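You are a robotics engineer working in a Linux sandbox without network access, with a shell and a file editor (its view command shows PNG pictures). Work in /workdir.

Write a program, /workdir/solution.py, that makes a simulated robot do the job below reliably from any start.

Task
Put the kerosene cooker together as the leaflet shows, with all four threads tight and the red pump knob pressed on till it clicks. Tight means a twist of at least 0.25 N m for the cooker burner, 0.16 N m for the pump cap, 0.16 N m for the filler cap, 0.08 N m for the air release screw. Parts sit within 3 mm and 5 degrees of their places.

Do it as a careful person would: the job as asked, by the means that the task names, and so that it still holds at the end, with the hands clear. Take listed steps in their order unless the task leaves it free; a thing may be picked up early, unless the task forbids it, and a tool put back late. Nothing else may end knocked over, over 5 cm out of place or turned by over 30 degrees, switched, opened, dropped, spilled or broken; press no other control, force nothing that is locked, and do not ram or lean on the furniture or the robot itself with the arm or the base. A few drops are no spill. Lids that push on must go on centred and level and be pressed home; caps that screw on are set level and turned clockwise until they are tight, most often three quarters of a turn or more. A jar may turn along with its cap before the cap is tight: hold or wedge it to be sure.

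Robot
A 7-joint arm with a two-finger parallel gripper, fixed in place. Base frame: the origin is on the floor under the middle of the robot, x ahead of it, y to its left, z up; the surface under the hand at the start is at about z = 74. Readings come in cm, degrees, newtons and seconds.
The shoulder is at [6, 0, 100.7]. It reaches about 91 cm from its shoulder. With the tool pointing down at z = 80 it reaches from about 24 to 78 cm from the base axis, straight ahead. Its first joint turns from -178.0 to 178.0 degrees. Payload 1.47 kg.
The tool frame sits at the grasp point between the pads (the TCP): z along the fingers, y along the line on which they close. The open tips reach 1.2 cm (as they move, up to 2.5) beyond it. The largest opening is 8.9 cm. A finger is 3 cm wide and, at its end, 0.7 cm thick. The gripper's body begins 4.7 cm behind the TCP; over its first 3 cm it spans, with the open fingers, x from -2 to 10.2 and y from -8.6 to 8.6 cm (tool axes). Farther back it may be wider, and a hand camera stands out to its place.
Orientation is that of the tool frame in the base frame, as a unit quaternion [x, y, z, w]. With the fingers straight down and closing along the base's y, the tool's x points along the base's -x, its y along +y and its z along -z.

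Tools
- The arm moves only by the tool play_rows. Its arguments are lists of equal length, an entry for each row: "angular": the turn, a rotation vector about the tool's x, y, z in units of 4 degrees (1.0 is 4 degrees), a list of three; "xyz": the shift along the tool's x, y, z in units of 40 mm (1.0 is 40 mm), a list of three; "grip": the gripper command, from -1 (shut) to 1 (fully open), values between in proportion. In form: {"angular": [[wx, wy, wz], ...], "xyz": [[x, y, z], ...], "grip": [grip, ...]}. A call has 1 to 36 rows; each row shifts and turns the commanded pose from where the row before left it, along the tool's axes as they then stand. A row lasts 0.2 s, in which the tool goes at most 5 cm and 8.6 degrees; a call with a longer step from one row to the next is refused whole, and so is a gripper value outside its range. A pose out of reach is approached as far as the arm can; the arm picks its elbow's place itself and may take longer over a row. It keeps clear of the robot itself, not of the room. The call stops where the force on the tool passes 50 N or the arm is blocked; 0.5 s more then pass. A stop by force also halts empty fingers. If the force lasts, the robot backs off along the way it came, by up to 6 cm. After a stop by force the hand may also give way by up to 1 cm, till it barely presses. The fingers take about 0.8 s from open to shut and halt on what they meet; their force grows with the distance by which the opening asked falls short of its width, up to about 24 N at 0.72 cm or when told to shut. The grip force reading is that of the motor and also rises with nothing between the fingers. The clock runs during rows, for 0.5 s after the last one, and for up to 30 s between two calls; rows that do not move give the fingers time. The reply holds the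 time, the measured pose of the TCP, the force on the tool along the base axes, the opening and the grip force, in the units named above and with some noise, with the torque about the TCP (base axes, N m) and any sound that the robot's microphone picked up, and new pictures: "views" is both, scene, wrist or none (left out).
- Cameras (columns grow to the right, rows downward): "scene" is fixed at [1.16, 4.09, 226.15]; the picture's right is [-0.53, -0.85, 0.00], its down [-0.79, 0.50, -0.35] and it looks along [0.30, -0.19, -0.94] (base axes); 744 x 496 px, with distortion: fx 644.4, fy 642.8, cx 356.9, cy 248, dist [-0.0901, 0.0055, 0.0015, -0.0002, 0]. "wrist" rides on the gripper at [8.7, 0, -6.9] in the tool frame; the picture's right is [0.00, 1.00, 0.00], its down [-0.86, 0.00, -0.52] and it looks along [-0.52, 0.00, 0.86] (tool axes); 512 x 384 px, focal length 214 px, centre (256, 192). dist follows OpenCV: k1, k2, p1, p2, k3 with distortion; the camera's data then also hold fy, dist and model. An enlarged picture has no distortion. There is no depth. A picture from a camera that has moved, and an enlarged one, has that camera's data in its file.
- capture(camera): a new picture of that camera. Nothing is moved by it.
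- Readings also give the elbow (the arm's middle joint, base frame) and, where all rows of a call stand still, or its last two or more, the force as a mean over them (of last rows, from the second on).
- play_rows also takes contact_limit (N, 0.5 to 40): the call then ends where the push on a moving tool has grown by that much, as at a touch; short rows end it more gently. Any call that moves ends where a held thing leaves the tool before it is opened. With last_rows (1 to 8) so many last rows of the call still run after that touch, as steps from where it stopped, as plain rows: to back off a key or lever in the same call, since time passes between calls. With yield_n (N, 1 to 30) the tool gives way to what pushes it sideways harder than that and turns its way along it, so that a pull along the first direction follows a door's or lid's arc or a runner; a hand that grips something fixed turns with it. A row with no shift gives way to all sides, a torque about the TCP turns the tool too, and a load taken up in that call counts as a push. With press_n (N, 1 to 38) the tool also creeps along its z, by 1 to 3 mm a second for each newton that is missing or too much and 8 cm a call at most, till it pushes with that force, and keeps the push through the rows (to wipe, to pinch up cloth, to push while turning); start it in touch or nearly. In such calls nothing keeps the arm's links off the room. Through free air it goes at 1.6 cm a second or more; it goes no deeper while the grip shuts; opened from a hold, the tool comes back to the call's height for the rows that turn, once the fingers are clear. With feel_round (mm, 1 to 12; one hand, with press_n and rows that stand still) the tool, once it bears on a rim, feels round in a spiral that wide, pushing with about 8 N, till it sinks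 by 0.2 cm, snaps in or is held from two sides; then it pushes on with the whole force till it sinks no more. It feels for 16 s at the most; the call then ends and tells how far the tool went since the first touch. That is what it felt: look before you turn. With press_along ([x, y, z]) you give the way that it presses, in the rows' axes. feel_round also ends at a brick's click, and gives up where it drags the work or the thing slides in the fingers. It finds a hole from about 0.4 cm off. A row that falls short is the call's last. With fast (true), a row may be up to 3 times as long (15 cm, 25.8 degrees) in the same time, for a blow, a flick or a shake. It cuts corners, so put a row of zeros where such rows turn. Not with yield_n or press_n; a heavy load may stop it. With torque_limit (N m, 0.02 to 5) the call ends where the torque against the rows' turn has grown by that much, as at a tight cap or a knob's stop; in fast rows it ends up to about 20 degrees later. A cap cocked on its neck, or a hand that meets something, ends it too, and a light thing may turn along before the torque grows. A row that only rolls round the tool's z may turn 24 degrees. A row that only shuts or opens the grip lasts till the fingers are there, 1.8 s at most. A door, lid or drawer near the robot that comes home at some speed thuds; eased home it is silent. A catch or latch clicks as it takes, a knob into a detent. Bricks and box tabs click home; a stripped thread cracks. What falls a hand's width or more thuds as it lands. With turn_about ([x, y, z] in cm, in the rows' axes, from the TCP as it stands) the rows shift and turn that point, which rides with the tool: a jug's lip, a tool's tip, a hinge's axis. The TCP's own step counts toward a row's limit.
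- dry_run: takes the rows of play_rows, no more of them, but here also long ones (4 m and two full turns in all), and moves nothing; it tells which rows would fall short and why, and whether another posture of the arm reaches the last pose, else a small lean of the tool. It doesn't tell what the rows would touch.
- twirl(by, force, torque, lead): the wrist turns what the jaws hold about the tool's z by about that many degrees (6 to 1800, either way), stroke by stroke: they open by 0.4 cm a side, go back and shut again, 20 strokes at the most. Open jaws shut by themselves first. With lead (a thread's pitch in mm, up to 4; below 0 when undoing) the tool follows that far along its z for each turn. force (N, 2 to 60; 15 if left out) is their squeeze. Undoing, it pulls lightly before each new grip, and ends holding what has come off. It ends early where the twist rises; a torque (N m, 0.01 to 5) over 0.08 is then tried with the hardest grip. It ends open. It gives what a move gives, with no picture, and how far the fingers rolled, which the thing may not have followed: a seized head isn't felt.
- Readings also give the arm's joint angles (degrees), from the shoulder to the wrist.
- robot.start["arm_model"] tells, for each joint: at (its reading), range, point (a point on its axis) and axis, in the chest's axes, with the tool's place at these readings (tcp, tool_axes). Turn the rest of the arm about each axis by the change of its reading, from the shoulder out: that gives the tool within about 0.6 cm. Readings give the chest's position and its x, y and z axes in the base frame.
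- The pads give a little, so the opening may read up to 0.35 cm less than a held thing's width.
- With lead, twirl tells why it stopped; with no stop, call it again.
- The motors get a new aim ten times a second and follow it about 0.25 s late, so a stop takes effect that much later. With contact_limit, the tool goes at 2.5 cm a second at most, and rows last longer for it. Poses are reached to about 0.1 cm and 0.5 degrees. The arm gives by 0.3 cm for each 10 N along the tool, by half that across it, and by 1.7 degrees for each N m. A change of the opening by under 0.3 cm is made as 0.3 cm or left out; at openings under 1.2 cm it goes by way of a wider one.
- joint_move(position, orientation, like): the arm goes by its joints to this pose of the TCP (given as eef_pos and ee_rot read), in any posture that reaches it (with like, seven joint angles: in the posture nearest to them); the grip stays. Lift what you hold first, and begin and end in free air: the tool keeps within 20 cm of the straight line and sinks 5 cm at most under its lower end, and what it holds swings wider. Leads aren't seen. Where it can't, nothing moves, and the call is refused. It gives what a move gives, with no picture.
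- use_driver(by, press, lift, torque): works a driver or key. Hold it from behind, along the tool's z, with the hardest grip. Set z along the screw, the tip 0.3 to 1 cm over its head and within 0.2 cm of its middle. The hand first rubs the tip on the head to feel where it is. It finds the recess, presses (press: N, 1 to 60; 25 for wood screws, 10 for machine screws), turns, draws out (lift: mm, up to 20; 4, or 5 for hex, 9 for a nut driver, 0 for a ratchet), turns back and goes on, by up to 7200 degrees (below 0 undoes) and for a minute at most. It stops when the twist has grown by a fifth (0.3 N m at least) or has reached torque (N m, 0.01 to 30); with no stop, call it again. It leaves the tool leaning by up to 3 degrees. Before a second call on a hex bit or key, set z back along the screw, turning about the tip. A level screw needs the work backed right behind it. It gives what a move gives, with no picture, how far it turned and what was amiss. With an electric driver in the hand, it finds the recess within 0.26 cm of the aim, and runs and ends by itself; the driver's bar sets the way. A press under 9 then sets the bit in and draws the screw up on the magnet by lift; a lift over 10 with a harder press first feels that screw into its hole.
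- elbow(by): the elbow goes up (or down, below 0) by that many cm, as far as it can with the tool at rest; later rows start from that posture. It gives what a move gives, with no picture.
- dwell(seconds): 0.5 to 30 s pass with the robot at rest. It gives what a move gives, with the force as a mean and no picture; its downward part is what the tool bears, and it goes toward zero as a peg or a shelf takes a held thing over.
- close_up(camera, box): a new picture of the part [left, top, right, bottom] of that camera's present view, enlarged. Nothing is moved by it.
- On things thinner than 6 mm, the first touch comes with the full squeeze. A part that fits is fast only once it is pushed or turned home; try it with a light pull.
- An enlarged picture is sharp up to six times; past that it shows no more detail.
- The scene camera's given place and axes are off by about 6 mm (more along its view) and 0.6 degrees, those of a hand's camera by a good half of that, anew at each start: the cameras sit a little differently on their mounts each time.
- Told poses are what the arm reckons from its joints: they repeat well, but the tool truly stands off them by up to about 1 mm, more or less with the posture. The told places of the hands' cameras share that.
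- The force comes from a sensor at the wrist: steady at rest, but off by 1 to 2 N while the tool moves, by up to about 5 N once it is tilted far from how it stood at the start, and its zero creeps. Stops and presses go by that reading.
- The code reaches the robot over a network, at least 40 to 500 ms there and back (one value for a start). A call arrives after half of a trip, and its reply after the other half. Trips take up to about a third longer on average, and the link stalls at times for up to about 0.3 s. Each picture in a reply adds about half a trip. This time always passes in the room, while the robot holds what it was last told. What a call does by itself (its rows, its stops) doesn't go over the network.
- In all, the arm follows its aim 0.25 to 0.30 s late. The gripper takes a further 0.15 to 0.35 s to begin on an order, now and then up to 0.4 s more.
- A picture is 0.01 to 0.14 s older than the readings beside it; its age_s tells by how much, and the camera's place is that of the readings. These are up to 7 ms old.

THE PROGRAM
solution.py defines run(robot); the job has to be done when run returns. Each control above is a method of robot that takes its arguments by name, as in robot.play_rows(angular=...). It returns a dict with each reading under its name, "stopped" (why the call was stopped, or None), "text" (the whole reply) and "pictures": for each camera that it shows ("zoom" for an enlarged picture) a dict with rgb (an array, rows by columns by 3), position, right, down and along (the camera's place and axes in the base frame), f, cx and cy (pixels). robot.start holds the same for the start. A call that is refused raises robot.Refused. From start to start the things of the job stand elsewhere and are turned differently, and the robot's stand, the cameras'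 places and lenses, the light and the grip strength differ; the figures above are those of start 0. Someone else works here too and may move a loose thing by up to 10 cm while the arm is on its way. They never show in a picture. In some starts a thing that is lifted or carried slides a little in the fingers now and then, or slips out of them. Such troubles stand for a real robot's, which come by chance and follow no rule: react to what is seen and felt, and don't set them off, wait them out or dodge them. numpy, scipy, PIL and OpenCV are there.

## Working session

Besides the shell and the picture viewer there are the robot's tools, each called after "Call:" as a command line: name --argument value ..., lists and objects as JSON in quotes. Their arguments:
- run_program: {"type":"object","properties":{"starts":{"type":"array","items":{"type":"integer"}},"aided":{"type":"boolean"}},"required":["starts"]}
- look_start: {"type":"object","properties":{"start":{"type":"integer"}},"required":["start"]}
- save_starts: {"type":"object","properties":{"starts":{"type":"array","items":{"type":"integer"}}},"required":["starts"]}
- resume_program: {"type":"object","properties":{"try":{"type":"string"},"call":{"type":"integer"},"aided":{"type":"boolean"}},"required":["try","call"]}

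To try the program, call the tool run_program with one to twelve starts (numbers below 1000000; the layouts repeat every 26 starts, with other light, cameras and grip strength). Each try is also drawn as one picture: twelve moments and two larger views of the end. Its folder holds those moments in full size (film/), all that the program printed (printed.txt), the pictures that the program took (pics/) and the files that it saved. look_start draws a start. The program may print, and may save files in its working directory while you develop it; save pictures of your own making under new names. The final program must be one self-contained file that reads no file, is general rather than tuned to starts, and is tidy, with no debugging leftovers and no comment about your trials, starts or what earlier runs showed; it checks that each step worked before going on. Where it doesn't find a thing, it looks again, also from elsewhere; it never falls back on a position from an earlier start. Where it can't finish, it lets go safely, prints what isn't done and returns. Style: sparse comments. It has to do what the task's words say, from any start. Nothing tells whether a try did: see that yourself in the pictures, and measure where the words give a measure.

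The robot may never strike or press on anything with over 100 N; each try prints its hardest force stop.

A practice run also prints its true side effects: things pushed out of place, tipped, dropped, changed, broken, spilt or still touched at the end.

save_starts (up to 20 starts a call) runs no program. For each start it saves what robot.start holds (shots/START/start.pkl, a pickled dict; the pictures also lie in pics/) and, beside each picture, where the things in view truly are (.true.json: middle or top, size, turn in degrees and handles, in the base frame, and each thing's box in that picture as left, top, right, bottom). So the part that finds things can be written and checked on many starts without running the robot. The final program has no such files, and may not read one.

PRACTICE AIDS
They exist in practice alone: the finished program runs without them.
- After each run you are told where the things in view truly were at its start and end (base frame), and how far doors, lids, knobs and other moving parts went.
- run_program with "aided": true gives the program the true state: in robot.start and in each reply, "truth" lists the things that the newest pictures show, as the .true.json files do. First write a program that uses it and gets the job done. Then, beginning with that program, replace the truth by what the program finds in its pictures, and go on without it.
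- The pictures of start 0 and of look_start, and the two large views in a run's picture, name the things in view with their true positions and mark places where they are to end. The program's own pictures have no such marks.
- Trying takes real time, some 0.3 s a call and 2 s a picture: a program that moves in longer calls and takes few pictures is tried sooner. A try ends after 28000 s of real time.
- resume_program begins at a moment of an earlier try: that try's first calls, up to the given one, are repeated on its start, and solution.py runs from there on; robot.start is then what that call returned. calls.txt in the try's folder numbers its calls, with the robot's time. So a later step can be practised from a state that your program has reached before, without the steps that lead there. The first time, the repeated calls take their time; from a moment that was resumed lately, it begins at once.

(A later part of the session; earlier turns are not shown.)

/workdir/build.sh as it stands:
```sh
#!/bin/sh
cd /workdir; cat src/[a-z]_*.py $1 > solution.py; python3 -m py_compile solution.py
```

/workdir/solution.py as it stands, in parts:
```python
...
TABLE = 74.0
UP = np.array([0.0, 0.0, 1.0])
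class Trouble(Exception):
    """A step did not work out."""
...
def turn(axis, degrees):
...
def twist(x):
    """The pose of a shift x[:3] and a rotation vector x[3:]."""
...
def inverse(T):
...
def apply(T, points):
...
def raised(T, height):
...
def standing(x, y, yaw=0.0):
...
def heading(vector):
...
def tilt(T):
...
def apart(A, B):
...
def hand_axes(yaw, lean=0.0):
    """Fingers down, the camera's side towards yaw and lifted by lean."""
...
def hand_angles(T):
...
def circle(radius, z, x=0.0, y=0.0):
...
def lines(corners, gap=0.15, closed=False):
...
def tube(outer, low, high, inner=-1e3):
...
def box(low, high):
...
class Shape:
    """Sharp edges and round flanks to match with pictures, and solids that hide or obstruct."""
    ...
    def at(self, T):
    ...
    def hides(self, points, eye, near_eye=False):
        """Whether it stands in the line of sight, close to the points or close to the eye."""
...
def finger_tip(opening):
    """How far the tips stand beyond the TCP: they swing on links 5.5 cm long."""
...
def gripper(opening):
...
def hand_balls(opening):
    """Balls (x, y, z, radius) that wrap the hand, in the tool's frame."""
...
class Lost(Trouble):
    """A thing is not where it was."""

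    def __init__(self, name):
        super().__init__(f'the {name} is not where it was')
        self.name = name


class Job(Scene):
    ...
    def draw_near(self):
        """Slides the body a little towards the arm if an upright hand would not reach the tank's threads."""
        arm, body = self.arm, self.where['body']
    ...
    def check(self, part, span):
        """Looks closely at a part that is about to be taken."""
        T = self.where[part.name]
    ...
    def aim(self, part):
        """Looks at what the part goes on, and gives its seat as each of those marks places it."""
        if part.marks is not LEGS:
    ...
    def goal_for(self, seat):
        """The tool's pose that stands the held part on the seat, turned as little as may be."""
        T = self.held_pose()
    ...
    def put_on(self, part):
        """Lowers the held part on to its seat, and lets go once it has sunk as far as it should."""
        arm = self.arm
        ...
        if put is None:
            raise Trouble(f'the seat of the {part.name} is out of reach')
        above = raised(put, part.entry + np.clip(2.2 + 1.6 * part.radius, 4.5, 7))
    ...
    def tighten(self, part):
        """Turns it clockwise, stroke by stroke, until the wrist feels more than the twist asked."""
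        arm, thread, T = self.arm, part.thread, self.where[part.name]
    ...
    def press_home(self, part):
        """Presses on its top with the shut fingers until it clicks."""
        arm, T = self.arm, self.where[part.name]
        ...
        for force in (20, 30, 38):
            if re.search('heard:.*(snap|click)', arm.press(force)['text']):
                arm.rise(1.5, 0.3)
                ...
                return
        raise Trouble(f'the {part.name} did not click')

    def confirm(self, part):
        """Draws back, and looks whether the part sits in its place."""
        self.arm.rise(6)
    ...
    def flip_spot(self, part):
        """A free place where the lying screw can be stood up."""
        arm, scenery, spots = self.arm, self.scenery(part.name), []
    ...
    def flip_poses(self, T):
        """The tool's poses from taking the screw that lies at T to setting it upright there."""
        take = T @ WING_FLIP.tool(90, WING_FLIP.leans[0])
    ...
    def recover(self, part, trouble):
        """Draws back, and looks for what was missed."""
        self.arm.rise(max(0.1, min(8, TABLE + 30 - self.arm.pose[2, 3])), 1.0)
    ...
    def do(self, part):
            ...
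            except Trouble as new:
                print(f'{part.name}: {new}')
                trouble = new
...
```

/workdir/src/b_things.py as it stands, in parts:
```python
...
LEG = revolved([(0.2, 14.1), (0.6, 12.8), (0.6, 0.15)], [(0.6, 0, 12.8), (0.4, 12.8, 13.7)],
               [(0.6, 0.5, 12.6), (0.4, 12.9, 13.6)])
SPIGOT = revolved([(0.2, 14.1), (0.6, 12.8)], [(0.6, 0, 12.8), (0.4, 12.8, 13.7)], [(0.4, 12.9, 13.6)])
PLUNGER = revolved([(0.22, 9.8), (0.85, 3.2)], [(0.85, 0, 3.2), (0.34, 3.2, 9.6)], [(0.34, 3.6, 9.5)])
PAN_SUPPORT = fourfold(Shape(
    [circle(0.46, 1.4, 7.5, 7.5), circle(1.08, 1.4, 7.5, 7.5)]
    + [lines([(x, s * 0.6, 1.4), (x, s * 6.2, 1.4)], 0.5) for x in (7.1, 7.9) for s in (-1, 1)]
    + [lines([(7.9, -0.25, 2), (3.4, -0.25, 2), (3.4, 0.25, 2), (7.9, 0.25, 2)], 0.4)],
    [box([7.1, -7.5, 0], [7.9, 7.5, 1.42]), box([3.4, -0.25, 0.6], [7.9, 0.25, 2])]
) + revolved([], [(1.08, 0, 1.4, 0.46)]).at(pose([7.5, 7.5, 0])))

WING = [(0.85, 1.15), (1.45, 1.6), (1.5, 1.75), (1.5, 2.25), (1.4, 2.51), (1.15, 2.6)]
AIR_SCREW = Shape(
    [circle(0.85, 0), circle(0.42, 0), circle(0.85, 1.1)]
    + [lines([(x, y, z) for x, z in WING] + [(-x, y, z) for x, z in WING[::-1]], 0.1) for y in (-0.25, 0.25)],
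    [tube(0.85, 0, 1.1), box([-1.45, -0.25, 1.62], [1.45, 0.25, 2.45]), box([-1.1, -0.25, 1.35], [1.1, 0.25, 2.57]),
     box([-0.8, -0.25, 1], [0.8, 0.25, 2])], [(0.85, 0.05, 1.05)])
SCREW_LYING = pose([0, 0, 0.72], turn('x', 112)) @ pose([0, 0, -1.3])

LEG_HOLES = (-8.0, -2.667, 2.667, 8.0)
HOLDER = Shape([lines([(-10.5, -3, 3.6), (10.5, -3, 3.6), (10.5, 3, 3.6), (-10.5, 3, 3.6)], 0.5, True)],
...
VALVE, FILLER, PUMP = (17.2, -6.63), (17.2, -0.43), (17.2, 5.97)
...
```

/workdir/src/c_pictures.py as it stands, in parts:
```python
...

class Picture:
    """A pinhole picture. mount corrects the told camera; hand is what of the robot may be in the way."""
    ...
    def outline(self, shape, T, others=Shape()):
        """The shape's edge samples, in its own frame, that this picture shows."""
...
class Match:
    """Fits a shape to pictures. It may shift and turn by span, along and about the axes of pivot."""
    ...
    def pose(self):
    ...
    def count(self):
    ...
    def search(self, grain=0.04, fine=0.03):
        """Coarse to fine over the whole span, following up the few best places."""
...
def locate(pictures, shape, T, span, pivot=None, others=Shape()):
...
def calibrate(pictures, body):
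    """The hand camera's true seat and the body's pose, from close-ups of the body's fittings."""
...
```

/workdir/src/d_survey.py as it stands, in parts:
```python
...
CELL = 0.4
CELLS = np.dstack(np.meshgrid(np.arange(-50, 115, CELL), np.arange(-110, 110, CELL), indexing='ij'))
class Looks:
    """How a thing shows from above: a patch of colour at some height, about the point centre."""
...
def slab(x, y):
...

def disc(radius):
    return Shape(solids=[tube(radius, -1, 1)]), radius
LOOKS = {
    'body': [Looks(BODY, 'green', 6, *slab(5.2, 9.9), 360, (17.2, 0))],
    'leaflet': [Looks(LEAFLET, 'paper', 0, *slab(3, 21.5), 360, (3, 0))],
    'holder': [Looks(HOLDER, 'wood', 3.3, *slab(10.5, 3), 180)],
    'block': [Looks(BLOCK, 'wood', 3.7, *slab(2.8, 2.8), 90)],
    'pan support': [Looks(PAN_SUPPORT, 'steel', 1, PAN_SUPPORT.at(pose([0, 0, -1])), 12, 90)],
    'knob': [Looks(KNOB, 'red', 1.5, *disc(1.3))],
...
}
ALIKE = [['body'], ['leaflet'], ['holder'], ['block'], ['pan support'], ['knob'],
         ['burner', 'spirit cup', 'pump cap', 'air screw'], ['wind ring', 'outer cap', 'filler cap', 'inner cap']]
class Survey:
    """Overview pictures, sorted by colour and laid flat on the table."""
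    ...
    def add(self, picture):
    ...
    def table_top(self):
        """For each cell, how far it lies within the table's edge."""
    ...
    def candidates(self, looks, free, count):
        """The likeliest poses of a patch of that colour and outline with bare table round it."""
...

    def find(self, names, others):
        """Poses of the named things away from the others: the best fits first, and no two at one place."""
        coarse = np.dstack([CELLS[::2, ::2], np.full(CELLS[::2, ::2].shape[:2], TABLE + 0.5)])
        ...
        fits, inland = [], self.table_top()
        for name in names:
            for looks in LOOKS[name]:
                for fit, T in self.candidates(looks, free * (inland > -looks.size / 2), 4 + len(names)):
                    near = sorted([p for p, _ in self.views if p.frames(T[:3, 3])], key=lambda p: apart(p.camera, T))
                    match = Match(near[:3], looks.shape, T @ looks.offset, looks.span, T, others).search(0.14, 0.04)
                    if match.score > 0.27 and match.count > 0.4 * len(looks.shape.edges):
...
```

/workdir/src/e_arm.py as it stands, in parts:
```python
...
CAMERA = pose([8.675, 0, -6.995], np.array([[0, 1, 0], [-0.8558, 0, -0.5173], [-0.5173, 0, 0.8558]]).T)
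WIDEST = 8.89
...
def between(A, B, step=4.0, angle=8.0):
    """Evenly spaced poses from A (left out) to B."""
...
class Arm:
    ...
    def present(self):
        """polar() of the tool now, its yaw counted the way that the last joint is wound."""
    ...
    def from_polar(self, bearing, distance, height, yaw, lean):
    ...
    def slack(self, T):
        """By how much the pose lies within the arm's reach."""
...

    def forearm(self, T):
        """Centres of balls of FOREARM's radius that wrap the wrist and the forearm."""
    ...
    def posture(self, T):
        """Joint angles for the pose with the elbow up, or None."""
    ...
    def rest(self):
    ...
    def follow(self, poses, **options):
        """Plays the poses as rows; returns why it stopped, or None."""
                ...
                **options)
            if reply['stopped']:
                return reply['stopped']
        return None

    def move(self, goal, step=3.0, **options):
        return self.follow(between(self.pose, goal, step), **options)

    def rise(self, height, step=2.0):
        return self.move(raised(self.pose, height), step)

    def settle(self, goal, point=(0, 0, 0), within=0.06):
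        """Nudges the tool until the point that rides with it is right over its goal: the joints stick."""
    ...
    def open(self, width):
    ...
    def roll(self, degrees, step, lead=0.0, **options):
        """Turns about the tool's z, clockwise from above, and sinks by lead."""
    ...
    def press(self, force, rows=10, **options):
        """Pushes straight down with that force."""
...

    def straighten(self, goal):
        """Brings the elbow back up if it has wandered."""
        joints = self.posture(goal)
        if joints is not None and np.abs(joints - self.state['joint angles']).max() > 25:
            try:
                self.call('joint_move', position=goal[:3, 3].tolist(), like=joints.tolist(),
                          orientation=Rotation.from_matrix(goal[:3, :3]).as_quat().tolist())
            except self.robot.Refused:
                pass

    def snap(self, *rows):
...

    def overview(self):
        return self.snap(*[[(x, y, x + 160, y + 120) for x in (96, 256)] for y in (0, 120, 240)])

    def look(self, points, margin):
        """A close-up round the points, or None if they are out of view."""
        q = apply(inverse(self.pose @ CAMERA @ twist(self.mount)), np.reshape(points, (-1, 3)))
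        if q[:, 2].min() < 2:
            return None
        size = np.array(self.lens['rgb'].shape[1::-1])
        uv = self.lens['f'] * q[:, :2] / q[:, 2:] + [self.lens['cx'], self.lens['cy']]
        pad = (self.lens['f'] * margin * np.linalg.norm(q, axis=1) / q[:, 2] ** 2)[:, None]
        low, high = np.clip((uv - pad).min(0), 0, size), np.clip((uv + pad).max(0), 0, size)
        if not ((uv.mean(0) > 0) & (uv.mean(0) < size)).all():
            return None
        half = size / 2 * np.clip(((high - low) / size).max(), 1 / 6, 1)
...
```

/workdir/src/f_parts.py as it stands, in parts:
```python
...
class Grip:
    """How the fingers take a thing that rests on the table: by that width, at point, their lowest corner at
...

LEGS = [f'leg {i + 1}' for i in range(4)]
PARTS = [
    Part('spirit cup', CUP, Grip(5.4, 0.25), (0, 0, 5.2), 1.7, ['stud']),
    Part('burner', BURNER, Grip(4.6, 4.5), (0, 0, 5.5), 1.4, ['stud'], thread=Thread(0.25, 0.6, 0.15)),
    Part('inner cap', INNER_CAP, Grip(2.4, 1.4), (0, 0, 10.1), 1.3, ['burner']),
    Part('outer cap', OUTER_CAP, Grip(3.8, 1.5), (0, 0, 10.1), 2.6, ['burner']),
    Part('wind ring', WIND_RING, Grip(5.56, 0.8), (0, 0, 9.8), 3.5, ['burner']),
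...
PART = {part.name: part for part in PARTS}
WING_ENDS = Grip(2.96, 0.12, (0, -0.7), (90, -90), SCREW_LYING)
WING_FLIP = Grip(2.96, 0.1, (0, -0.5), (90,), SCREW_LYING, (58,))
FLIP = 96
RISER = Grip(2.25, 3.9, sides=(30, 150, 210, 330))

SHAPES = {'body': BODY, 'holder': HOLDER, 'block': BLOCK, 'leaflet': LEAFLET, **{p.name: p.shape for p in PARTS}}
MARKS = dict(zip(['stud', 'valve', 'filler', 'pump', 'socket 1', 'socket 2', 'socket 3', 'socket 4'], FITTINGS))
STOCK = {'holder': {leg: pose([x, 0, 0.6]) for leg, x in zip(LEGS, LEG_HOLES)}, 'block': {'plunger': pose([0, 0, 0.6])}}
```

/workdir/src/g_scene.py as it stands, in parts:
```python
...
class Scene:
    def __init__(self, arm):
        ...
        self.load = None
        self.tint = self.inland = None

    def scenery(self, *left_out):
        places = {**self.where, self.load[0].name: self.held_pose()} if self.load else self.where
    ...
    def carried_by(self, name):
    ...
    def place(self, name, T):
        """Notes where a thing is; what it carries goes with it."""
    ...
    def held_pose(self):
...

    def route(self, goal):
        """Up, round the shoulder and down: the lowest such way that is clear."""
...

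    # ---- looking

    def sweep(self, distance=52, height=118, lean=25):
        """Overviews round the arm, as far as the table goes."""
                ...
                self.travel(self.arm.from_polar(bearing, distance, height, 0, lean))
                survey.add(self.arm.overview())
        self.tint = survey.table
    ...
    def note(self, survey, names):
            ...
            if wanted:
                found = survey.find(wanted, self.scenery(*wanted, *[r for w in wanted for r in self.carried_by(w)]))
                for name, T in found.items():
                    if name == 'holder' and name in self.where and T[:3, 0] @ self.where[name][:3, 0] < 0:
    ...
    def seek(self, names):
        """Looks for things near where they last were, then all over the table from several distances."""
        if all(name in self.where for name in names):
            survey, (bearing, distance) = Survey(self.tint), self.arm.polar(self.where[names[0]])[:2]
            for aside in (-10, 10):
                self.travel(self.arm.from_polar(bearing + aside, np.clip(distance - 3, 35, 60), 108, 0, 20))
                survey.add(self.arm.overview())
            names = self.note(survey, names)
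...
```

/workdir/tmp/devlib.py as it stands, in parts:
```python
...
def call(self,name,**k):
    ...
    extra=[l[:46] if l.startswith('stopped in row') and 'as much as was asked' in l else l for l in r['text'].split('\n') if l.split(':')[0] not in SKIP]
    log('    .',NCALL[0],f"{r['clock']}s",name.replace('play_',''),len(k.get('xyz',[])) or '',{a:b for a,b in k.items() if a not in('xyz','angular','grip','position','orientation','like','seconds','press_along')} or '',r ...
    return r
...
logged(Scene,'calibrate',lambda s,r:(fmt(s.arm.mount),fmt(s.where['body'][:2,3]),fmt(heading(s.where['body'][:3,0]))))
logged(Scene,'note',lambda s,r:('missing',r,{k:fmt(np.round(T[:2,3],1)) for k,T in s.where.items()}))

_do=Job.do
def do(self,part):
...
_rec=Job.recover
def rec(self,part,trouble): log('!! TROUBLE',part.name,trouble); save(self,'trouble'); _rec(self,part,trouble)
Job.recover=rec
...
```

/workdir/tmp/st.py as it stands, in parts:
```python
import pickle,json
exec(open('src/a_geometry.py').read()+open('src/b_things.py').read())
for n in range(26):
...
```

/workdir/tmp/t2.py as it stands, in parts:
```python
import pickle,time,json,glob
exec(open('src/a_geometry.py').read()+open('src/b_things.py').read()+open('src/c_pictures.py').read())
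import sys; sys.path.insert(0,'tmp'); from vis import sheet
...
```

```bash
cd /workdir
python3 - <<'E'
import re
def sub(f,a,b):
    s=open(f).read(); assert s.count(a)==1,(f,a,s.count(a)); open(f,'w').write(s.replace(a,b))
B='src/b_things.py'
sub(B,"WING = [(0.85, 1.15), (1.45, 1.6), (1.5, 1.75), (1.5, 2.25), (1.4, 2.51), (1.15, 2.6)]","WING = [(0.82, 1.15), (1.43, 1.64), (1.48, 1.79), (1.48, 2.23), (1.38, 2.48), (1.13, 2.58)]")
sub(B,"[circle(0.85, 0), circle(0.42, 0), circle(0.85, 1.1)]","[circle(0.82, 0), circle(0.42, 0), circle(0.82, 1.1)]")
sub(B,"[tube(0.85, 0, 1.1), box([-1.45, -0.25, 1.62], [1.45, 0.25, 2.45]), box([-1.1, -0.25, 1.35], [1.1, 0.25, 2.57]),","[tube(0.82, 0, 1.1), box([-1.43, -0.25, 1.65], [1.43, 0.25, 2.4]), box([-1.1, -0.25, 1.38], [1.1, 0.25, 2.55]),")
sub(B,"[(0.85, 0.05, 1.05)])","[(0.82, 0.05, 1.05)])")
F='src/f_parts.py'
sub(F,"RISER = Grip(2.25, 3.9, sides=(30, 150, 210, 330))","NECK = Grip(2.0, 10.9)")
A='src/e_arm.py'
sub(A,'''            if reply['stopped']:
                return reply['stopped']
        return None
''','''            if reply['stopped']:
                return reply['stopped']
            if not self.is_at(path[-1], 1.5):
                return 'fell short'
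        return None

    def is_at(self, goal, within):
        error = inverse(goal) @ self.pose
        return np.linalg.norm(error[:3, 3]) < within and np.abs(error[:3, :3] - np.eye(3)).max() < within / 10
''')
sub(A,'''    def rise(self, height, step=2.0):
        return self.move(raised(self.pose, height), step)
''','''    def rise(self, height, step=2.0, **options):
        return self.move(raised(self.pose, height), step, **options)

    def sink_to(self, height, force):
        """Goes down slowly to that height, or until it touches something."""
        return self.rise(height - self.pose[2, 3], 0.15, contact_limit=force)
''')
sub(A,'''    def straighten(self, goal):
        """Brings the elbow back up if it has wandered."""
        joints = self.posture(goal)
        if joints is not None and np.abs(joints - self.state['joint angles']).max() > 25:
            try:
                self.call('joint_move', position=goal[:3, 3].tolist(), like=joints.tolist(),
                          orientation=Rotation.from_matrix(goal[:3, :3]).as_quat().tolist())
            except self.robot.Refused:
                pass
''','''    def straighten(self):
        """Brings the elbow back up if it has wandered."""
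        joints = self.posture(self.pose)
        if joints is not None and np.abs(joints - self.state['joint angles']).max() > 25:
            with contextlib.suppress(self.robot.Refused):
                if self.pose[2, 3] > TABLE + 30:
                    self.call('joint_move', position=self.state['eef_pos'], orientation=self.state['ee_rot'],
                              like=joints.tolist())
                else:
                    self.call('elbow', by=20)
''')
sub(A,'''    def forearm(self, T):''','''    def drawn_in(self, polar):
        """from_polar(), brought as much nearer to the shoulder as the arm's reach demands."""
        while self.slack(self.from_polar(*polar)) < 0.5 and polar[1] > 45:
            polar = polar - [0, 0.4, 0, 0, 0]
        return self.from_polar(*polar)

    def forearm(self, T):''')
D='src/d_survey.py'
sub(D,'''    def find(self, names, others):
        """Poses of the named things away from the others: the best fits first, and no two at one place."""''','''    def find(self, loads, others):
        """Poses of the named things, each with the shape that it carries, away from the others: the best fits
        first, and no two at one place."""''')
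sub(D,'''        for name in names:
            for looks in LOOKS[name]:
                for fit, T in self.candidates(looks, free * (inland > -looks.size / 2), 4 + len(names)):''','''        for name, load in loads.items():
            for looks in LOOKS[name]:
                shape = looks.shape + load
                for fit, T in self.candidates(looks, free * (inland > -looks.size / 2), 4 + len(loads)):''')
sub(D,"match = Match(near[:3], looks.shape, T @","match = Match(near[:3], shape, T @")
G='src/g_scene.py'
s=open(G).read()
i,j=s.index("    def route(self, goal):"),s.index("    # ---- looking")
s=s[:i]+'''    def bulk(self):
        """Balls that wrap the hand and its load, and the scenery without that load."""
        balls = hand_balls(self.arm.opening)
        if not self.load:
            return balls, self.scenery()
        part, held = self.load
        return np.vstack([balls, np.c_[apply(held, part.balls()[:, :3]), part.balls()[:, 3]]]), self.scenery(part.name)

    def route(self, goal):
        """Up, round the shoulder and down: the lowest such way that is clear."""
        arm, best = self.arm, None
        a, b = arm.present(), arm.polar(goal)
        balls, scenery = self.bulk()
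        for height, inward in itertools.product(np.arange(max(a[2], b[2]), 124, 2.0), (0, 8, 16)):
            up, down = ([arm.drawn_in(np.r_[end[:2], z, end[3:]]) for z in np.arange(end[2] + 3, height, 3)]
                        for end in (a, b))
            length = np.hypot(np.radians(b[0] - a[0]) * max(a[1], b[1]), b[1] - a[1]) + 2 * inward
            n = int(max(1, np.ceil(length / 2.8), np.ceil((abs(b[0] - a[0] + b[3] - a[3]) + abs(b[4] - a[4])) / 7.5)))
            across = [arm.drawn_in((a + t * (b - a)) * [1, 1, 0, 1, 1] + [0, -inward * np.sin(np.pi * t), height, 0, 0])
                      for t in np.linspace(0, 1, n + 1)]
            way = up + across + down[::-1]
            worth = min(self.room(across, balls, scenery).min(), self.room(way, balls, scenery).min() + 1.5, 1.8) \\
                + 5 * min(0, min(arm.slack(T) for T in way) - 0.3)
            if best is None or worth > best[0] + 0.1:
                best = worth, way
            if worth >= 1.8:
                break
        stops = [arm.pose] + best[1] + [goal]
        return [T for A, B in zip(stops, stops[1:]) if np.abs(A - B).max() > 1e-3 for T in between(A, B)]

    def travel(self, goal):
        for _ in range(3):
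            stop = self.arm.follow(self.route(goal))
            if stop not in (None, 'fell short'):
                raise Trouble(f'stopped on the way ({stop})')
            self.arm.straighten()
            if self.arm.is_at(goal, 0.6):
                return
        raise Trouble('the arm does not get to its goal')

'''+s[j:]
s=s.replace('''    def sweep(self,''','''    def overview(self):
        picture = self.arm.overview()
        if self.load:
            picture.hand += self.load[0].shape.at(self.held_pose())
        return picture

    def peer(self, T, height, aside=0):
        """Takes the camera to where it looks down on that place from about that height."""
        bearing, distance = self.arm.polar(T)[:2]
        near = np.clip(distance - max(0, height - 24), 33, 62)
        self.travel(self.arm.drawn_in(np.array([bearing + aside, near, TABLE + height, 0,
                                                np.clip(1.6 * (distance - near), 0, 25)])))

    def sweep(self,''')
s=s.replace("survey.add(self.arm.overview())","survey.add(self.overview())")
s=s.replace('''                found = survey.find(wanted, self.scenery(*wanted, *[r for w in wanted for r in self.carried_by(w)]))
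''','''                loads = {name: sum((SHAPES[rider].at(inverse(self.where[name]) @ self.where[rider])
                                    for rider in self.carried_by(name)), Shape()) for name in wanted}
                found = survey.find(loads, self.scenery(*wanted, *[r for w in wanted for r in self.carried_by(w)]))
''')
s=s.replace('''        if all(name in self.where for name in names):
            survey, (bearing, distance) = Survey(self.tint), self.arm.polar(self.where[names[0]])[:2]
            for aside in (-10, 10):
                self.travel(self.arm.from_polar(bearing + aside, np.clip(distance - 3, 35, 60), 108, 0, 20))
''','''        if names[0] in self.where:
            survey = Survey(self.tint)
            for aside in (-10, 10):
                self.peer(self.where[names[0]] @ inverse(LOOKS[names[0]][0].offset), 36, aside)
''')
open(G,'w').write(s)
sub(D,"    'pan support': [","    **{leg: [Looks(LEG, 'steel', 0.6, *slab(7, 0.6), 360, rest=lying(0.6, 7))] for leg in LEGS},\n    'plunger': [Looks(PLUNGER, 'steel', 0.5, *slab(4.9, 0.55), 360, rest=lying(0.85, 4.9))],\n    'pan support': [")
sub(D,"ALIKE = [['body'], ['leaflet'], ['holder'], ['block'], ['pan support'], ['knob'],","ALIKE = [['body'], ['leaflet'], ['holder'], ['block'], ['pan support'], ['knob'], LEGS, ['plunger'],")
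sub(D,"def disc(radius):",'''def lying(radius, middle):
    """The pose of a round thing that lies along x with its middle over the origin."""
    return pose([-middle, 0, radius], turn('y', 90))


def disc(radius):''')
sub(F,"LEGS = [f'leg {i + 1}' for i in range(4)]\n","")
sub(B,"LEG_HOLES =","LEGS = [f'leg {i + 1}' for i in range(4)]\nLEG_HOLES =")
E
cat > src/h_job.py <<'E'


# ---------------------------------------------------------------- the job

class Lost(Trouble):
    """A thing is not where it was."""

    def __init__(self, name):
        super().__init__(f'the {name} is not where it was')
        self.name = name


class Job(Scene):
    def prepare(self):
        survey = self.sweep()
        if self.note(survey, ['body']):
            self.seek(['body'])
        self.calibrate()
        for picture, _ in survey.views:
            picture.camera = picture.told @ twist(self.arm.mount)
        self.inland = survey.table_top()
        stocked = [name for stock in STOCK.values() for name in stock]
        missing = self.note(survey, [name for name in LOOKS if name not in ('body', *stocked)])
        if set(missing) - {'leaflet'}:
            self.seek([name for name in missing if name != 'leaflet'])

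    def draw_near(self):
        """Slides the body a little towards the arm if an upright hand would not reach the tank's threads."""
        arm, body = self.arm, self.where['body']
        bearing, far = max((arm.polar(body @ pose([*s, 0]))[:2] for s in (VALVE, PUMP)), key=lambda p: p[1])
        if far < 68.5 or self.drawn:
            return
        others = self.scenery('body', *self.carried_by('body'))
        rim = lines([(-8.6, -8.6, 0.5), (22.3, -9.7, 0.5), (22.3, 9.7, 0.5), (-8.6, 8.6, 0.5)], 1, True)[:, :3]
        shift = max((turn('z', bearing + aside) @ [-min(far - 66.5, 3.8), 0, 0] for aside in (0, 15, -15, 30, -30)),
                    key=lambda s: round(min(others.distance(apply(body, rim) + s).min(), 0.5), 1))
        neck = body @ pose([*FILLER, 0])
        takes = [neck @ NECK.tool(bearing - heading(body[:3, 0]), lean) for lean in NECK.leans]
        take = next(T for T in takes if arm.slack(raised(T, 7)) > 0.7)
        arm.open(NECK.width + 1.6)
        self.travel(raised(take, 7))
        take = pose([*self.find_mark('filler') - neck[:2, 3], 0]) @ take
        arm.move(raised(take, 2))
        self.close_on(take, NECK.width, 'body')
        arm.move(pose(shift) @ take, 0.2)
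        self.drawn = True
        arm.open(NECK.width + 1.6)
        arm.rise(6)
        self.seek(['body'])

    # ---- taking hold and letting go

    def sight_part(self, part, span):
        spin = {PAN_SUPPORT: 2, AIR_SCREW: 8}.get(part.shape, 0) * span
        return self.sight(part.shape, self.where[part.name], [span, span, 0, 0, 0, spin], part.name)

    def check(self, part, span):
        """Looks closely at a part that is about to be taken."""
        match = self.sight_part(part, span)
        if match.score < CLEAR:
            raise Lost(part.name)
        self.where[part.name] = match.pose
        return match.pose

    def close_on(self, take, width, name):
        arm = self.arm
        arm.settle(take)
        arm.move(take, 0.3, contact_limit=6)
        if arm.pose[2, 3] > take[2, 3] + 0.3:
            raise Lost(name)
        arm.open(0)
        if abs(arm.opening - width) > 0.4:
            arm.open(max(width, arm.opening) + 1.6)
            raise Lost(name)

    def pick(self, part, grip, take):
        arm = self.arm
        tool = inverse(self.where[part.name]) @ take
        clear = apply(self.where[part.name], part.shape.edges[:, :3])[:, 2].max() - (take @ [0, 0, 2.5, 1])[2]
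        arm.open(grip.width + 1.6)
        self.travel(raised(take, max(7, clear + 2)))
        arm.move(raised(self.check(part, 1.2) @ tool, clear + 1))
        self.close_on(self.check(part, 0.4) @ tool, grip.width, part.name)
        self.load = part, inverse(arm.pose) @ self.where[part.name]
        self.carrier.pop(part.name, None)
        arm.rise(5, 1.0)
        self.still_held()

    def still_held(self):
        if self.load and self.arm.opening < 0.2:
            part = self.load[0]
            self.where[part.name], self.load = self.held_pose(), None
            raise Lost(part.name)

    def in_hand(self):
        """Looks at how the part sits between the fingers: as it was, sunk and tipped, or slid any way."""
        arm, part = self.arm, self.load[0]
        arm.rest()
        self.still_held()
        yaw = hand_angles(arm.pose)[0]
        pad, T = pose(apply(arm.pose, [0, 0, finger_tip(arm.opening) - 0.7]), turn('z', yaw)), self.held_pose()
        best = self.sight(part.shape, T, [0, 0.12, 0, 0, 0, 0], part.name, pivot=pad)
        sunk, slid = (locate(best.pictures, part.shape, T, [x, 0.1, 1.2, 0, 12, 0], pad, best.others) for x in (0, 0.8))
        if sunk.score > best.score and (abs(sunk.x[2]) > 0.12 or abs(sunk.x[4]) > 1.5):
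            best = sunk
        if slid.score > max(best.score + 0.08, CLEAR):
            best = slid
        self.load = part, inverse(arm.pose) @ best.pose

    def release(self):
        part = self.load[0]
        self.where[part.name], self.load = self.held_pose(), None
        self.arm.open(self.arm.opening + 1.2)

    # ---- setting parts in their places

    def mark(self, name):
        """The shape and pose of a fitting of the body or a part on it, and the thing that it belongs to."""
        if name in MARKS:
            shape, (x, y, _) = MARKS[name]
            return shape, self.where['body'] @ pose([x, y, 0]), 'body'
        return SPIGOT if name in LEGS else SHAPES[name], self.where[name], name

    def find_mark(self, name):
        shape, T, owner = self.mark(name)
        match = self.sight(shape, T, [1, 1, 0, 0, 0, 0], owner)
        if match.score < CLEAR:
            raise Lost('body')
        if owner in ('body', 'burner'):
            self.place('body', pose(match.pose[:3, 3] - T[:3, 3]) @ self.where['body'])
        return match.pose[:2, 3]

    def viewpoint(self, put):
        """A pose of the tool over put from which the held part leaves its marks in sight."""
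        (part, held), (balls, scenery) = self.load, self.bulk()
        lowest, ahead, rated = np.clip(2.2 + 1.6 * part.radius, 4.5, 7), turn('z', hand_angles(put)[0])[:, 0], []
        for back, extra in itertools.product((0, 1.5, 3, 4.5), (0, 2, 4)):
            G = pose((part.entry + lowest + extra) * UP - back * ahead) @ put
            eye, blocks = (G @ CAMERA)[:3, 3], (gripper(self.arm.opening) + part.shape.at(held)).at(G)
            seen = []
            for shape, T, owner in map(self.mark, part.marks):
                points = shape.at(T).outline(eye)[:, :3]
                seen.append(1 - np.mean(blocks.hides(points, eye, True) | self.scenery(owner, part.name).hides(points, eye)))
            gap = self.room(between(raised(put, part.entry + 1), G, 1.5), balls, scenery).min()
            rated.append((min(np.mean(seen), 0.9) - 0.015 * (back + extra) + min(gap - 0.3, self.arm.slack(G) - 0.6, 0), G))
        return max(rated, key=lambda r: r[0])[1]

    def aim(self, part):
        """Looks at what the part goes on, and gives its seat as each of those marks places it."""
        if part.marks is not LEGS:
            spots = [self.find_mark(mark) for mark in part.marks]
            seat = self.where['body'] @ part.seat
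            return [pose([*spot, seat[2, 3]], seat[:3, :3]) for spot in spots]
        pairs = []
        for leg in LEGS:
            with contextlib.suppress(Lost):
                pairs.append(((self.where['body'] @ PART[leg].seat)[:2, 3], self.find_mark(leg)))
        if len(pairs) < 2:
            raise Lost('body')
        was, now = np.array(pairs).transpose(1, 0, 2)
        angle = np.angle(np.vdot((was - was.mean(0)) @ [1, 1j], (now - now.mean(0)) @ [1, 1j]), True)
        return [pose([*now.mean(0), 0], turn('z', angle)) @ pose([*-was.mean(0), 0]) @ self.where['body'] @ part.seat]

    def goal_for(self, seat):
        """The tool's pose that stands the held part on the seat, turned as little as may be."""
        T = self.held_pose()
        R = Rotation.align_vectors([UP], [T[:3, 2]])[0].as_matrix() @ T[:3, :3]
        if self.load[0].shape is PAN_SUPPORT:
            R = seat[:3, :3] @ turn('z', 90 * round(heading((seat[:3, :3].T @ R)[:, 0]) / 90))
        return pose(seat[:3, 3], R) @ inverse(self.load[1])

    def lower(self, goals, entry):
        """Lowers the held part past each mark in turn until it touches; gives how far it stays above its goal."""
        arm = self.arm
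        arm.move(raised(goals[0], entry + 0.6))
        for goal in goals:
            arm.settle(goal, self.load[1][:3, 3])
            if arm.sink_to(goal[2, 3] + (-0.6 if goal is goals[-1] else 1.5), 5):
                break
        self.still_held()
        return arm.pose[2, 3] - goals[-1][2, 3]

    def put_on(self, part):
        """Lowers the held part on to its seat, and lets go once it has sunk as far as it should."""
        arm = self.arm
        _, put = self.plan_put(part, inverse(self.load[1]), arm.opening, self.where['body'] @ part.seat, part.symmetry)
        if put is None:
            raise Trouble(f'the seat of the {part.name} is out of reach')
        above = self.viewpoint(put)
        for attempt in range(3):
            self.travel(above)
            self.in_hand()
            seats = [raised(seat, part.loose) for seat in self.aim(part)]
            goals = [self.goal_for(seat) for seat in seats]
            high = self.lower(goals, part.entry - part.loose)
            if attempt and high > 0.25:
                arm.press(8, feel_round=3)
                self.still_held()
                high = arm.pose[2, 3] - goals[-1][2, 3]
            if -0.4 < high < 0.25:
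                self.release()
                self.where[part.name] = pose(seats[-1][:3, 3], turn('z', heading(self.where[part.name][:3, 0])))
                self.carrier[part.name] = 'body'
                return
            arm.rise(part.entry - high + 1.5, 0.7)
        raise Lost('body')

    def tighten(self, part):
        """Turns it clockwise, stroke by stroke, until the wrist feels more than the twist asked."""
        arm, thread, T = self.arm, part.thread, self.where[part.name]
        grip, wide, enough = thread.grip or part.grip, part.grip.width + 1.2, 1.25 * thread.twist + 0.04
        bearing, half = arm.polar(T)[0], thread.stroke / 2
        first = (heading(T[:3, 0]) - bearing + 30) % 180 - 30 if thread.grip else half
        arm.open(wide)
        arm.move(pose(T[:3, 3]) @ grip.tool(hand_angles(arm.pose)[0], 0), 0.3)
        arm.roll(arm.present()[3] - first, 24)
        arm.settle(T)
        for _ in range(int(1.5 * 360 * thread.depth / thread.pitch / thread.stroke) + 3):
            zero, stroke = arm.state['moment'][2], arm.present()[3] + half
            arm.open(0)
            if abs(arm.opening - grip.width) > 0.4:
                break
            if arm.roll(stroke, 15, thread.pitch * stroke / 360, torque_limit=enough):
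                for _ in range(6):
                    arm.roll(1.5, 0.5)
                    if arm.state['moment'][2] - zero > enough:
                        self.where[part.name] = pose(raised(T, -thread.depth)[:3, 3], turn('z', hand_angles(arm.pose)[0]))
                        arm.open(wide)
                        return
            arm.open(wide)
            arm.roll(-180 if thread.grip else arm.present()[3] - half, 24)
        arm.open(wide)
        raise Lost(part.name)

    def press_home(self, part):
        """Presses on its top with the shut fingers until it clicks."""
        arm, T = self.arm, self.where[part.name]
        top = pose(T[:3, 3] + (part.height + finger_tip(0)) * UP, hand_axes(hand_angles(arm.pose)[0]))
        arm.rise(top[2, 3] + 1 - arm.pose[2, 3], 1.0)
        arm.open(0)
        arm.move(raised(top, 0.8))
        arm.settle(top)
        arm.sink_to(top[2, 3] - 0.6, 4)
        for force in (20, 30, 38):
            if re.search('heard:.*(snap|click)', arm.press(force)['text']):
                arm.rise(1.5, 0.3)
                arm.open(part.grip.width + 1.2)
                self.where[part.name] = raised(T, -part.snap)
                return
        raise Trouble(f'the {part.name} did not click')

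    def confirm(self, part):
        """Draws back, and looks whether the part sits in its place."""
        self.arm.rise(6)
        match = self.sight_part(part, 0.7)
        if match.score < CLEAR or np.hypot(*match.x[:2]) > 0.4:
            raise Lost(part.name)

    # ---- the air screw lies on its side

    def flip_spot(self, part):
        """A free place where the lying screw can be stood up."""
        arm, scenery, spots = self.arm, self.scenery(part.name), []
        for bearing, distance in itertools.product(range(-140, 141, 4), (46, 50, 54)):
            x, y, _ = arm.from_polar(bearing, distance, 0, 0, 0)[:3, 3]
            if self.inland[tuple(np.round(([x, y] - CELLS[0, 0]) / CELL).astype(int))] > 6:
                T = standing(x, y, bearing - 90) @ SCREW_LYING
                spots.append((min(4, self.flip_room(T, scenery)) - apart(T, self.where[part.name]) / 100, T))
        return max(spots, key=lambda spot: spot[0])[1]

    def flip_poses(self, T):
        """The tool's poses from taking the screw that lies at T to setting it upright there."""
        take = T @ WING_FLIP.tool(90, WING_FLIP.leans[0])
        middle = pose(apply(T, [0, 0, 1.3]), take[:3, :3])
        return [middle @ pose(R=turn('y', -a)) @ inverse(middle) @ take for a in np.linspace(0, FLIP, 17)]

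    def flip_room(self, T, scenery):
        poses = self.flip_poses(T)
        poses = [raised(G, h) for G in poses[::4] for h in (0.5, 5)]
        if abs(self.arm.polar(poses[0])[3]) > 12 or min(self.arm.slack(G) for G in poses) < 1:
            return -np.inf
        return self.room(poses, hand_balls(4.6), scenery).min()

    def lay(self, spot):
        """Sets the held part down at that place on the table."""
        arm, part = self.arm, self.load[0]
        self.travel(raised(spot @ inverse(self.load[1]), 5))
        self.in_hand()
        put = spot @ inverse(self.load[1])
        arm.move(raised(put, 0.7))
        arm.sink_to(put[2, 3] - 0.5, 4)
        self.still_held()
        self.release()
        self.where[part.name] = spot
        arm.rise(6)

    def stand_up(self, part):
        arm = self.arm
        if self.flip_room(self.where[part.name], self.scenery(part.name)) < 2:
            spot = self.flip_spot(part)
            self.pick(part, WING_ENDS, self.plan(part, WING_ENDS, spot, 360))
            self.lay(spot)
        self.pick(part, WING_FLIP, self.flip_poses(self.where[part.name])[0])
        poses = [raised(G, 5) for G in self.flip_poses(self.where[part.name])]
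        arm.follow(poses + between(poses[-1], raised(poses[-1], -3.5), 2))
        self.still_held()
        arm.sink_to(poses[-1][2, 3] - 5, 3)
        foot = self.held_pose()
        self.release()
        arm.rise(6, 1.0)
        self.where[part.name] = standing(foot[0, 3], foot[1, 3], heading(foot[:3, 0]))

    # ---- when something is amiss

    def stands_at(self, part, T, carrier):
        """Goes and looks whether the part stands there."""
        self.peer(T, max(24, T[2, 3] - TABLE + part.height + 10))
        last, self.where[part.name] = self.where[part.name], T
        match = self.sight_part(part, 0.7)
        if match.score < CLEAR + 0.07:
            self.where[part.name] = last
            return False
        self.where[part.name], self.carrier[part.name] = match.pose, carrier
        return True

    def find_again(self, name):
        """Looks for a thing in its place on the body, then in its stand, then on the table."""
        self.carrier.pop(name, None)
        if name in PART:
            seat = raised(self.where['body'] @ PART[name].seat, PART[name].loose)
            if apart(self.where[name], seat) < 6 and self.stands_at(PART[name], seat, 'body'):
                return
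        for stand, stock in STOCK.items():
            if name in stock:
                self.seek([stand])
                if self.stands_at(PART[name], self.where[stand] @ stock[name], stand):
                    return
        self.seek([name])

    def recover(self, trouble):
        """Draws back, and looks for what was missed."""
        self.arm.rise(np.clip(TABLE + 30 - self.arm.pose[2, 3], 0.1, 8), 1.0)
        try:
            self.still_held()
        except Lost as lost:
            trouble = lost
        if isinstance(trouble, Lost):
            self.find_again(trouble.name)

    def withdraw(self):
        """Puts back what is still held, and takes the open hand clear."""
        with contextlib.suppress(Trouble, self.arm.robot.Refused):
            self.recover(None)
            if self.load:
                self.lay(self.where[self.load[0].name])
        if not self.load:
            self.arm.open(WIDEST)
        self.arm.rise(np.clip(TABLE + 32 - self.arm.pose[2, 3], 0.1, 15))

    # ---- the steps

    def fit(self, part):
        if not self.load and self.carrier.get(part.name) != 'body':
            self.draw_near()
            if tilt(self.where[part.name]) > 45:
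                self.stand_up(part)
            self.pick(part, part.grip, self.plan(part, part.grip, self.where['body'] @ part.seat, part.symmetry))
        if self.load:
            self.put_on(part)
        if part.thread:
            self.tighten(part)
        if part.snap:
            self.press_home(part)
        self.confirm(part)

    def do(self, part):
        trouble = None
        for _ in range(6):
            try:
                if trouble:
                    self.recover(trouble)
                return self.fit(part)
            except Trouble as new:
                print(f'{part.name}: {new}')
                trouble = new
        raise trouble


def run(robot):
    job, left = Job(Arm(robot)), list(PARTS)
    try:
        job.prepare()
        while left:
            job.do(left[0])
            left.pop(0)
        print('The cooker is put together.')
    except (Trouble, robot.Refused) as trouble:
        print(f'Stopped: {trouble}. Not fitted: {", ".join(part.name for part in left)}.')
    job.withdraw()
E
python3 - <<'E'
def sub(f,a,b):
    s=open(f).read(); assert s.count(a)==1,(f,a,s.count(a)); open(f,'w').write(s.replace(a,b))
sub('src/g_scene.py',"        self.tint = self.inland = None\n","        self.tint = self.inland = None\n        self.drawn = False\n")
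sub('src/c_pictures.py',"class Picture:","CLEAR = 0.38  # the share of a shape's edges that a picture has to bear out\n\n\nclass Picture:")
L='tmp/devlib.py'
sub(L,"def rec(self,part,trouble): log('!! TROUBLE',part.name,trouble); save(self,'trouble'); _rec(self,part,trouble)","def rec(self,trouble): log('!! TROUBLE' if trouble else '== END',trouble); save(self,'trouble'); _rec(self,trouble)")
sub(L,"_do=Job.do",'''logged(Job,'viewpoint',lambda s,r:fmt(np.round(s.arm.polar(r),1)))
_note=Scene.note
def note(self,survey,names):
    w=dict(self.where); c=dict(self.carrier); r=_note(self,survey,names)
    pickle.dump(([(cv2.imencode('.jpg',p.rgb,[cv2.IMWRITE_JPEG_QUALITY,98])[1],p.f,p.centre,p.told,p.camera,p.hand.solids) for p,_ in survey.views],survey.table,names,w,c,dict(self.where)),open(f'n{NCALL[0]:04d}_{len(names)}.pkl','wb')); return r
Scene.note=note
_do=Job.do''')
sub(L,"logged(Scene,'note',lambda s,r:('missing',r,{k:fmt(np.round(T[:2,3],1)) for k,T in s.where.items()}))","""_note0=Scene.note
def note0(self,survey,names):
    t=time.process_time(); r=_note0(self,survey,names)
    log('-- note',NCALL[0],'missing',r,{k:fmt(np.round(self.where[k][:2,3],1))+[round(heading(self.where[k][:3,0])),round(tilt(self.where[k]))] for k in names if k not in r},f'{time.process_time()-t:.0f}cpu'); return r
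Scene.note=note0""")
sub(L,"name in('joint_move','twirl')","name in('joint_move','elbow')")
E
./build.sh tmp/devlib.py && python3 -c "
import solution" && rm -f log.txt; sed -n 1,5p tmp/off.py >/dev/null; ls runs/018_start53/*.pkl | grep /s
```

```text
runs/018_start53/s0080.pkl
runs/018_start53/s0096.pkl
runs/018_start53/s0133.pkl
runs/018_start53/s0194.pkl
runs/018_start53/s0198.pkl
runs/018_start53/s0219.pkl
runs/018_start53/s0260.pkl
runs/018_start53/s0285.pkl
runs/018_start53/s0313.pkl
runs/018_start53/s0337.pkl
runs/018_start53/s0361.pkl
runs/018_start53/s0385.pkl
runs/018_start53/s0411.pkl
runs/018_start53/s0442.pkl
runs/018_start53/s0556.pkl
runs/018_start53/s0573.pkl
runs/018_start53/s0627.pkl
runs/018_start53/s0649.pkl
runs/018_start53/s0671.pkl
```

```bash
cd /workdir && python3 - <<'E'
def sub(f,a,b):
    s=open(f).read(); assert s.count(a)==1,(f,a,s.count(a)); open(f,'w').write(s.replace(a,b))
H='src/h_job.py'
sub(H,'''        last, self.where[part.name] = self.where[part.name], T
        match = self.sight_part(part, 0.7)
        if match.score < CLEAR + 0.07:
            self.where[part.name] = last
            return False
        self.where[part.name], self.carrier[part.name] = match.pose, carrier
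        return True
''','''        match = self.sight(part.shape, T, [0.6, 0.6, 0, 0, 0, 90 if part.shape is AIR_SCREW else 0], part.name)
        if match.score > CLEAR + 0.07:
            self.where[part.name], self.carrier[part.name] = pose(T[:3, 3], match.pose[:3, :3]), carrier
        return part.name in self.carrier
''')
E
./build.sh tmp/devlib.py
```

```text
(no output)
```

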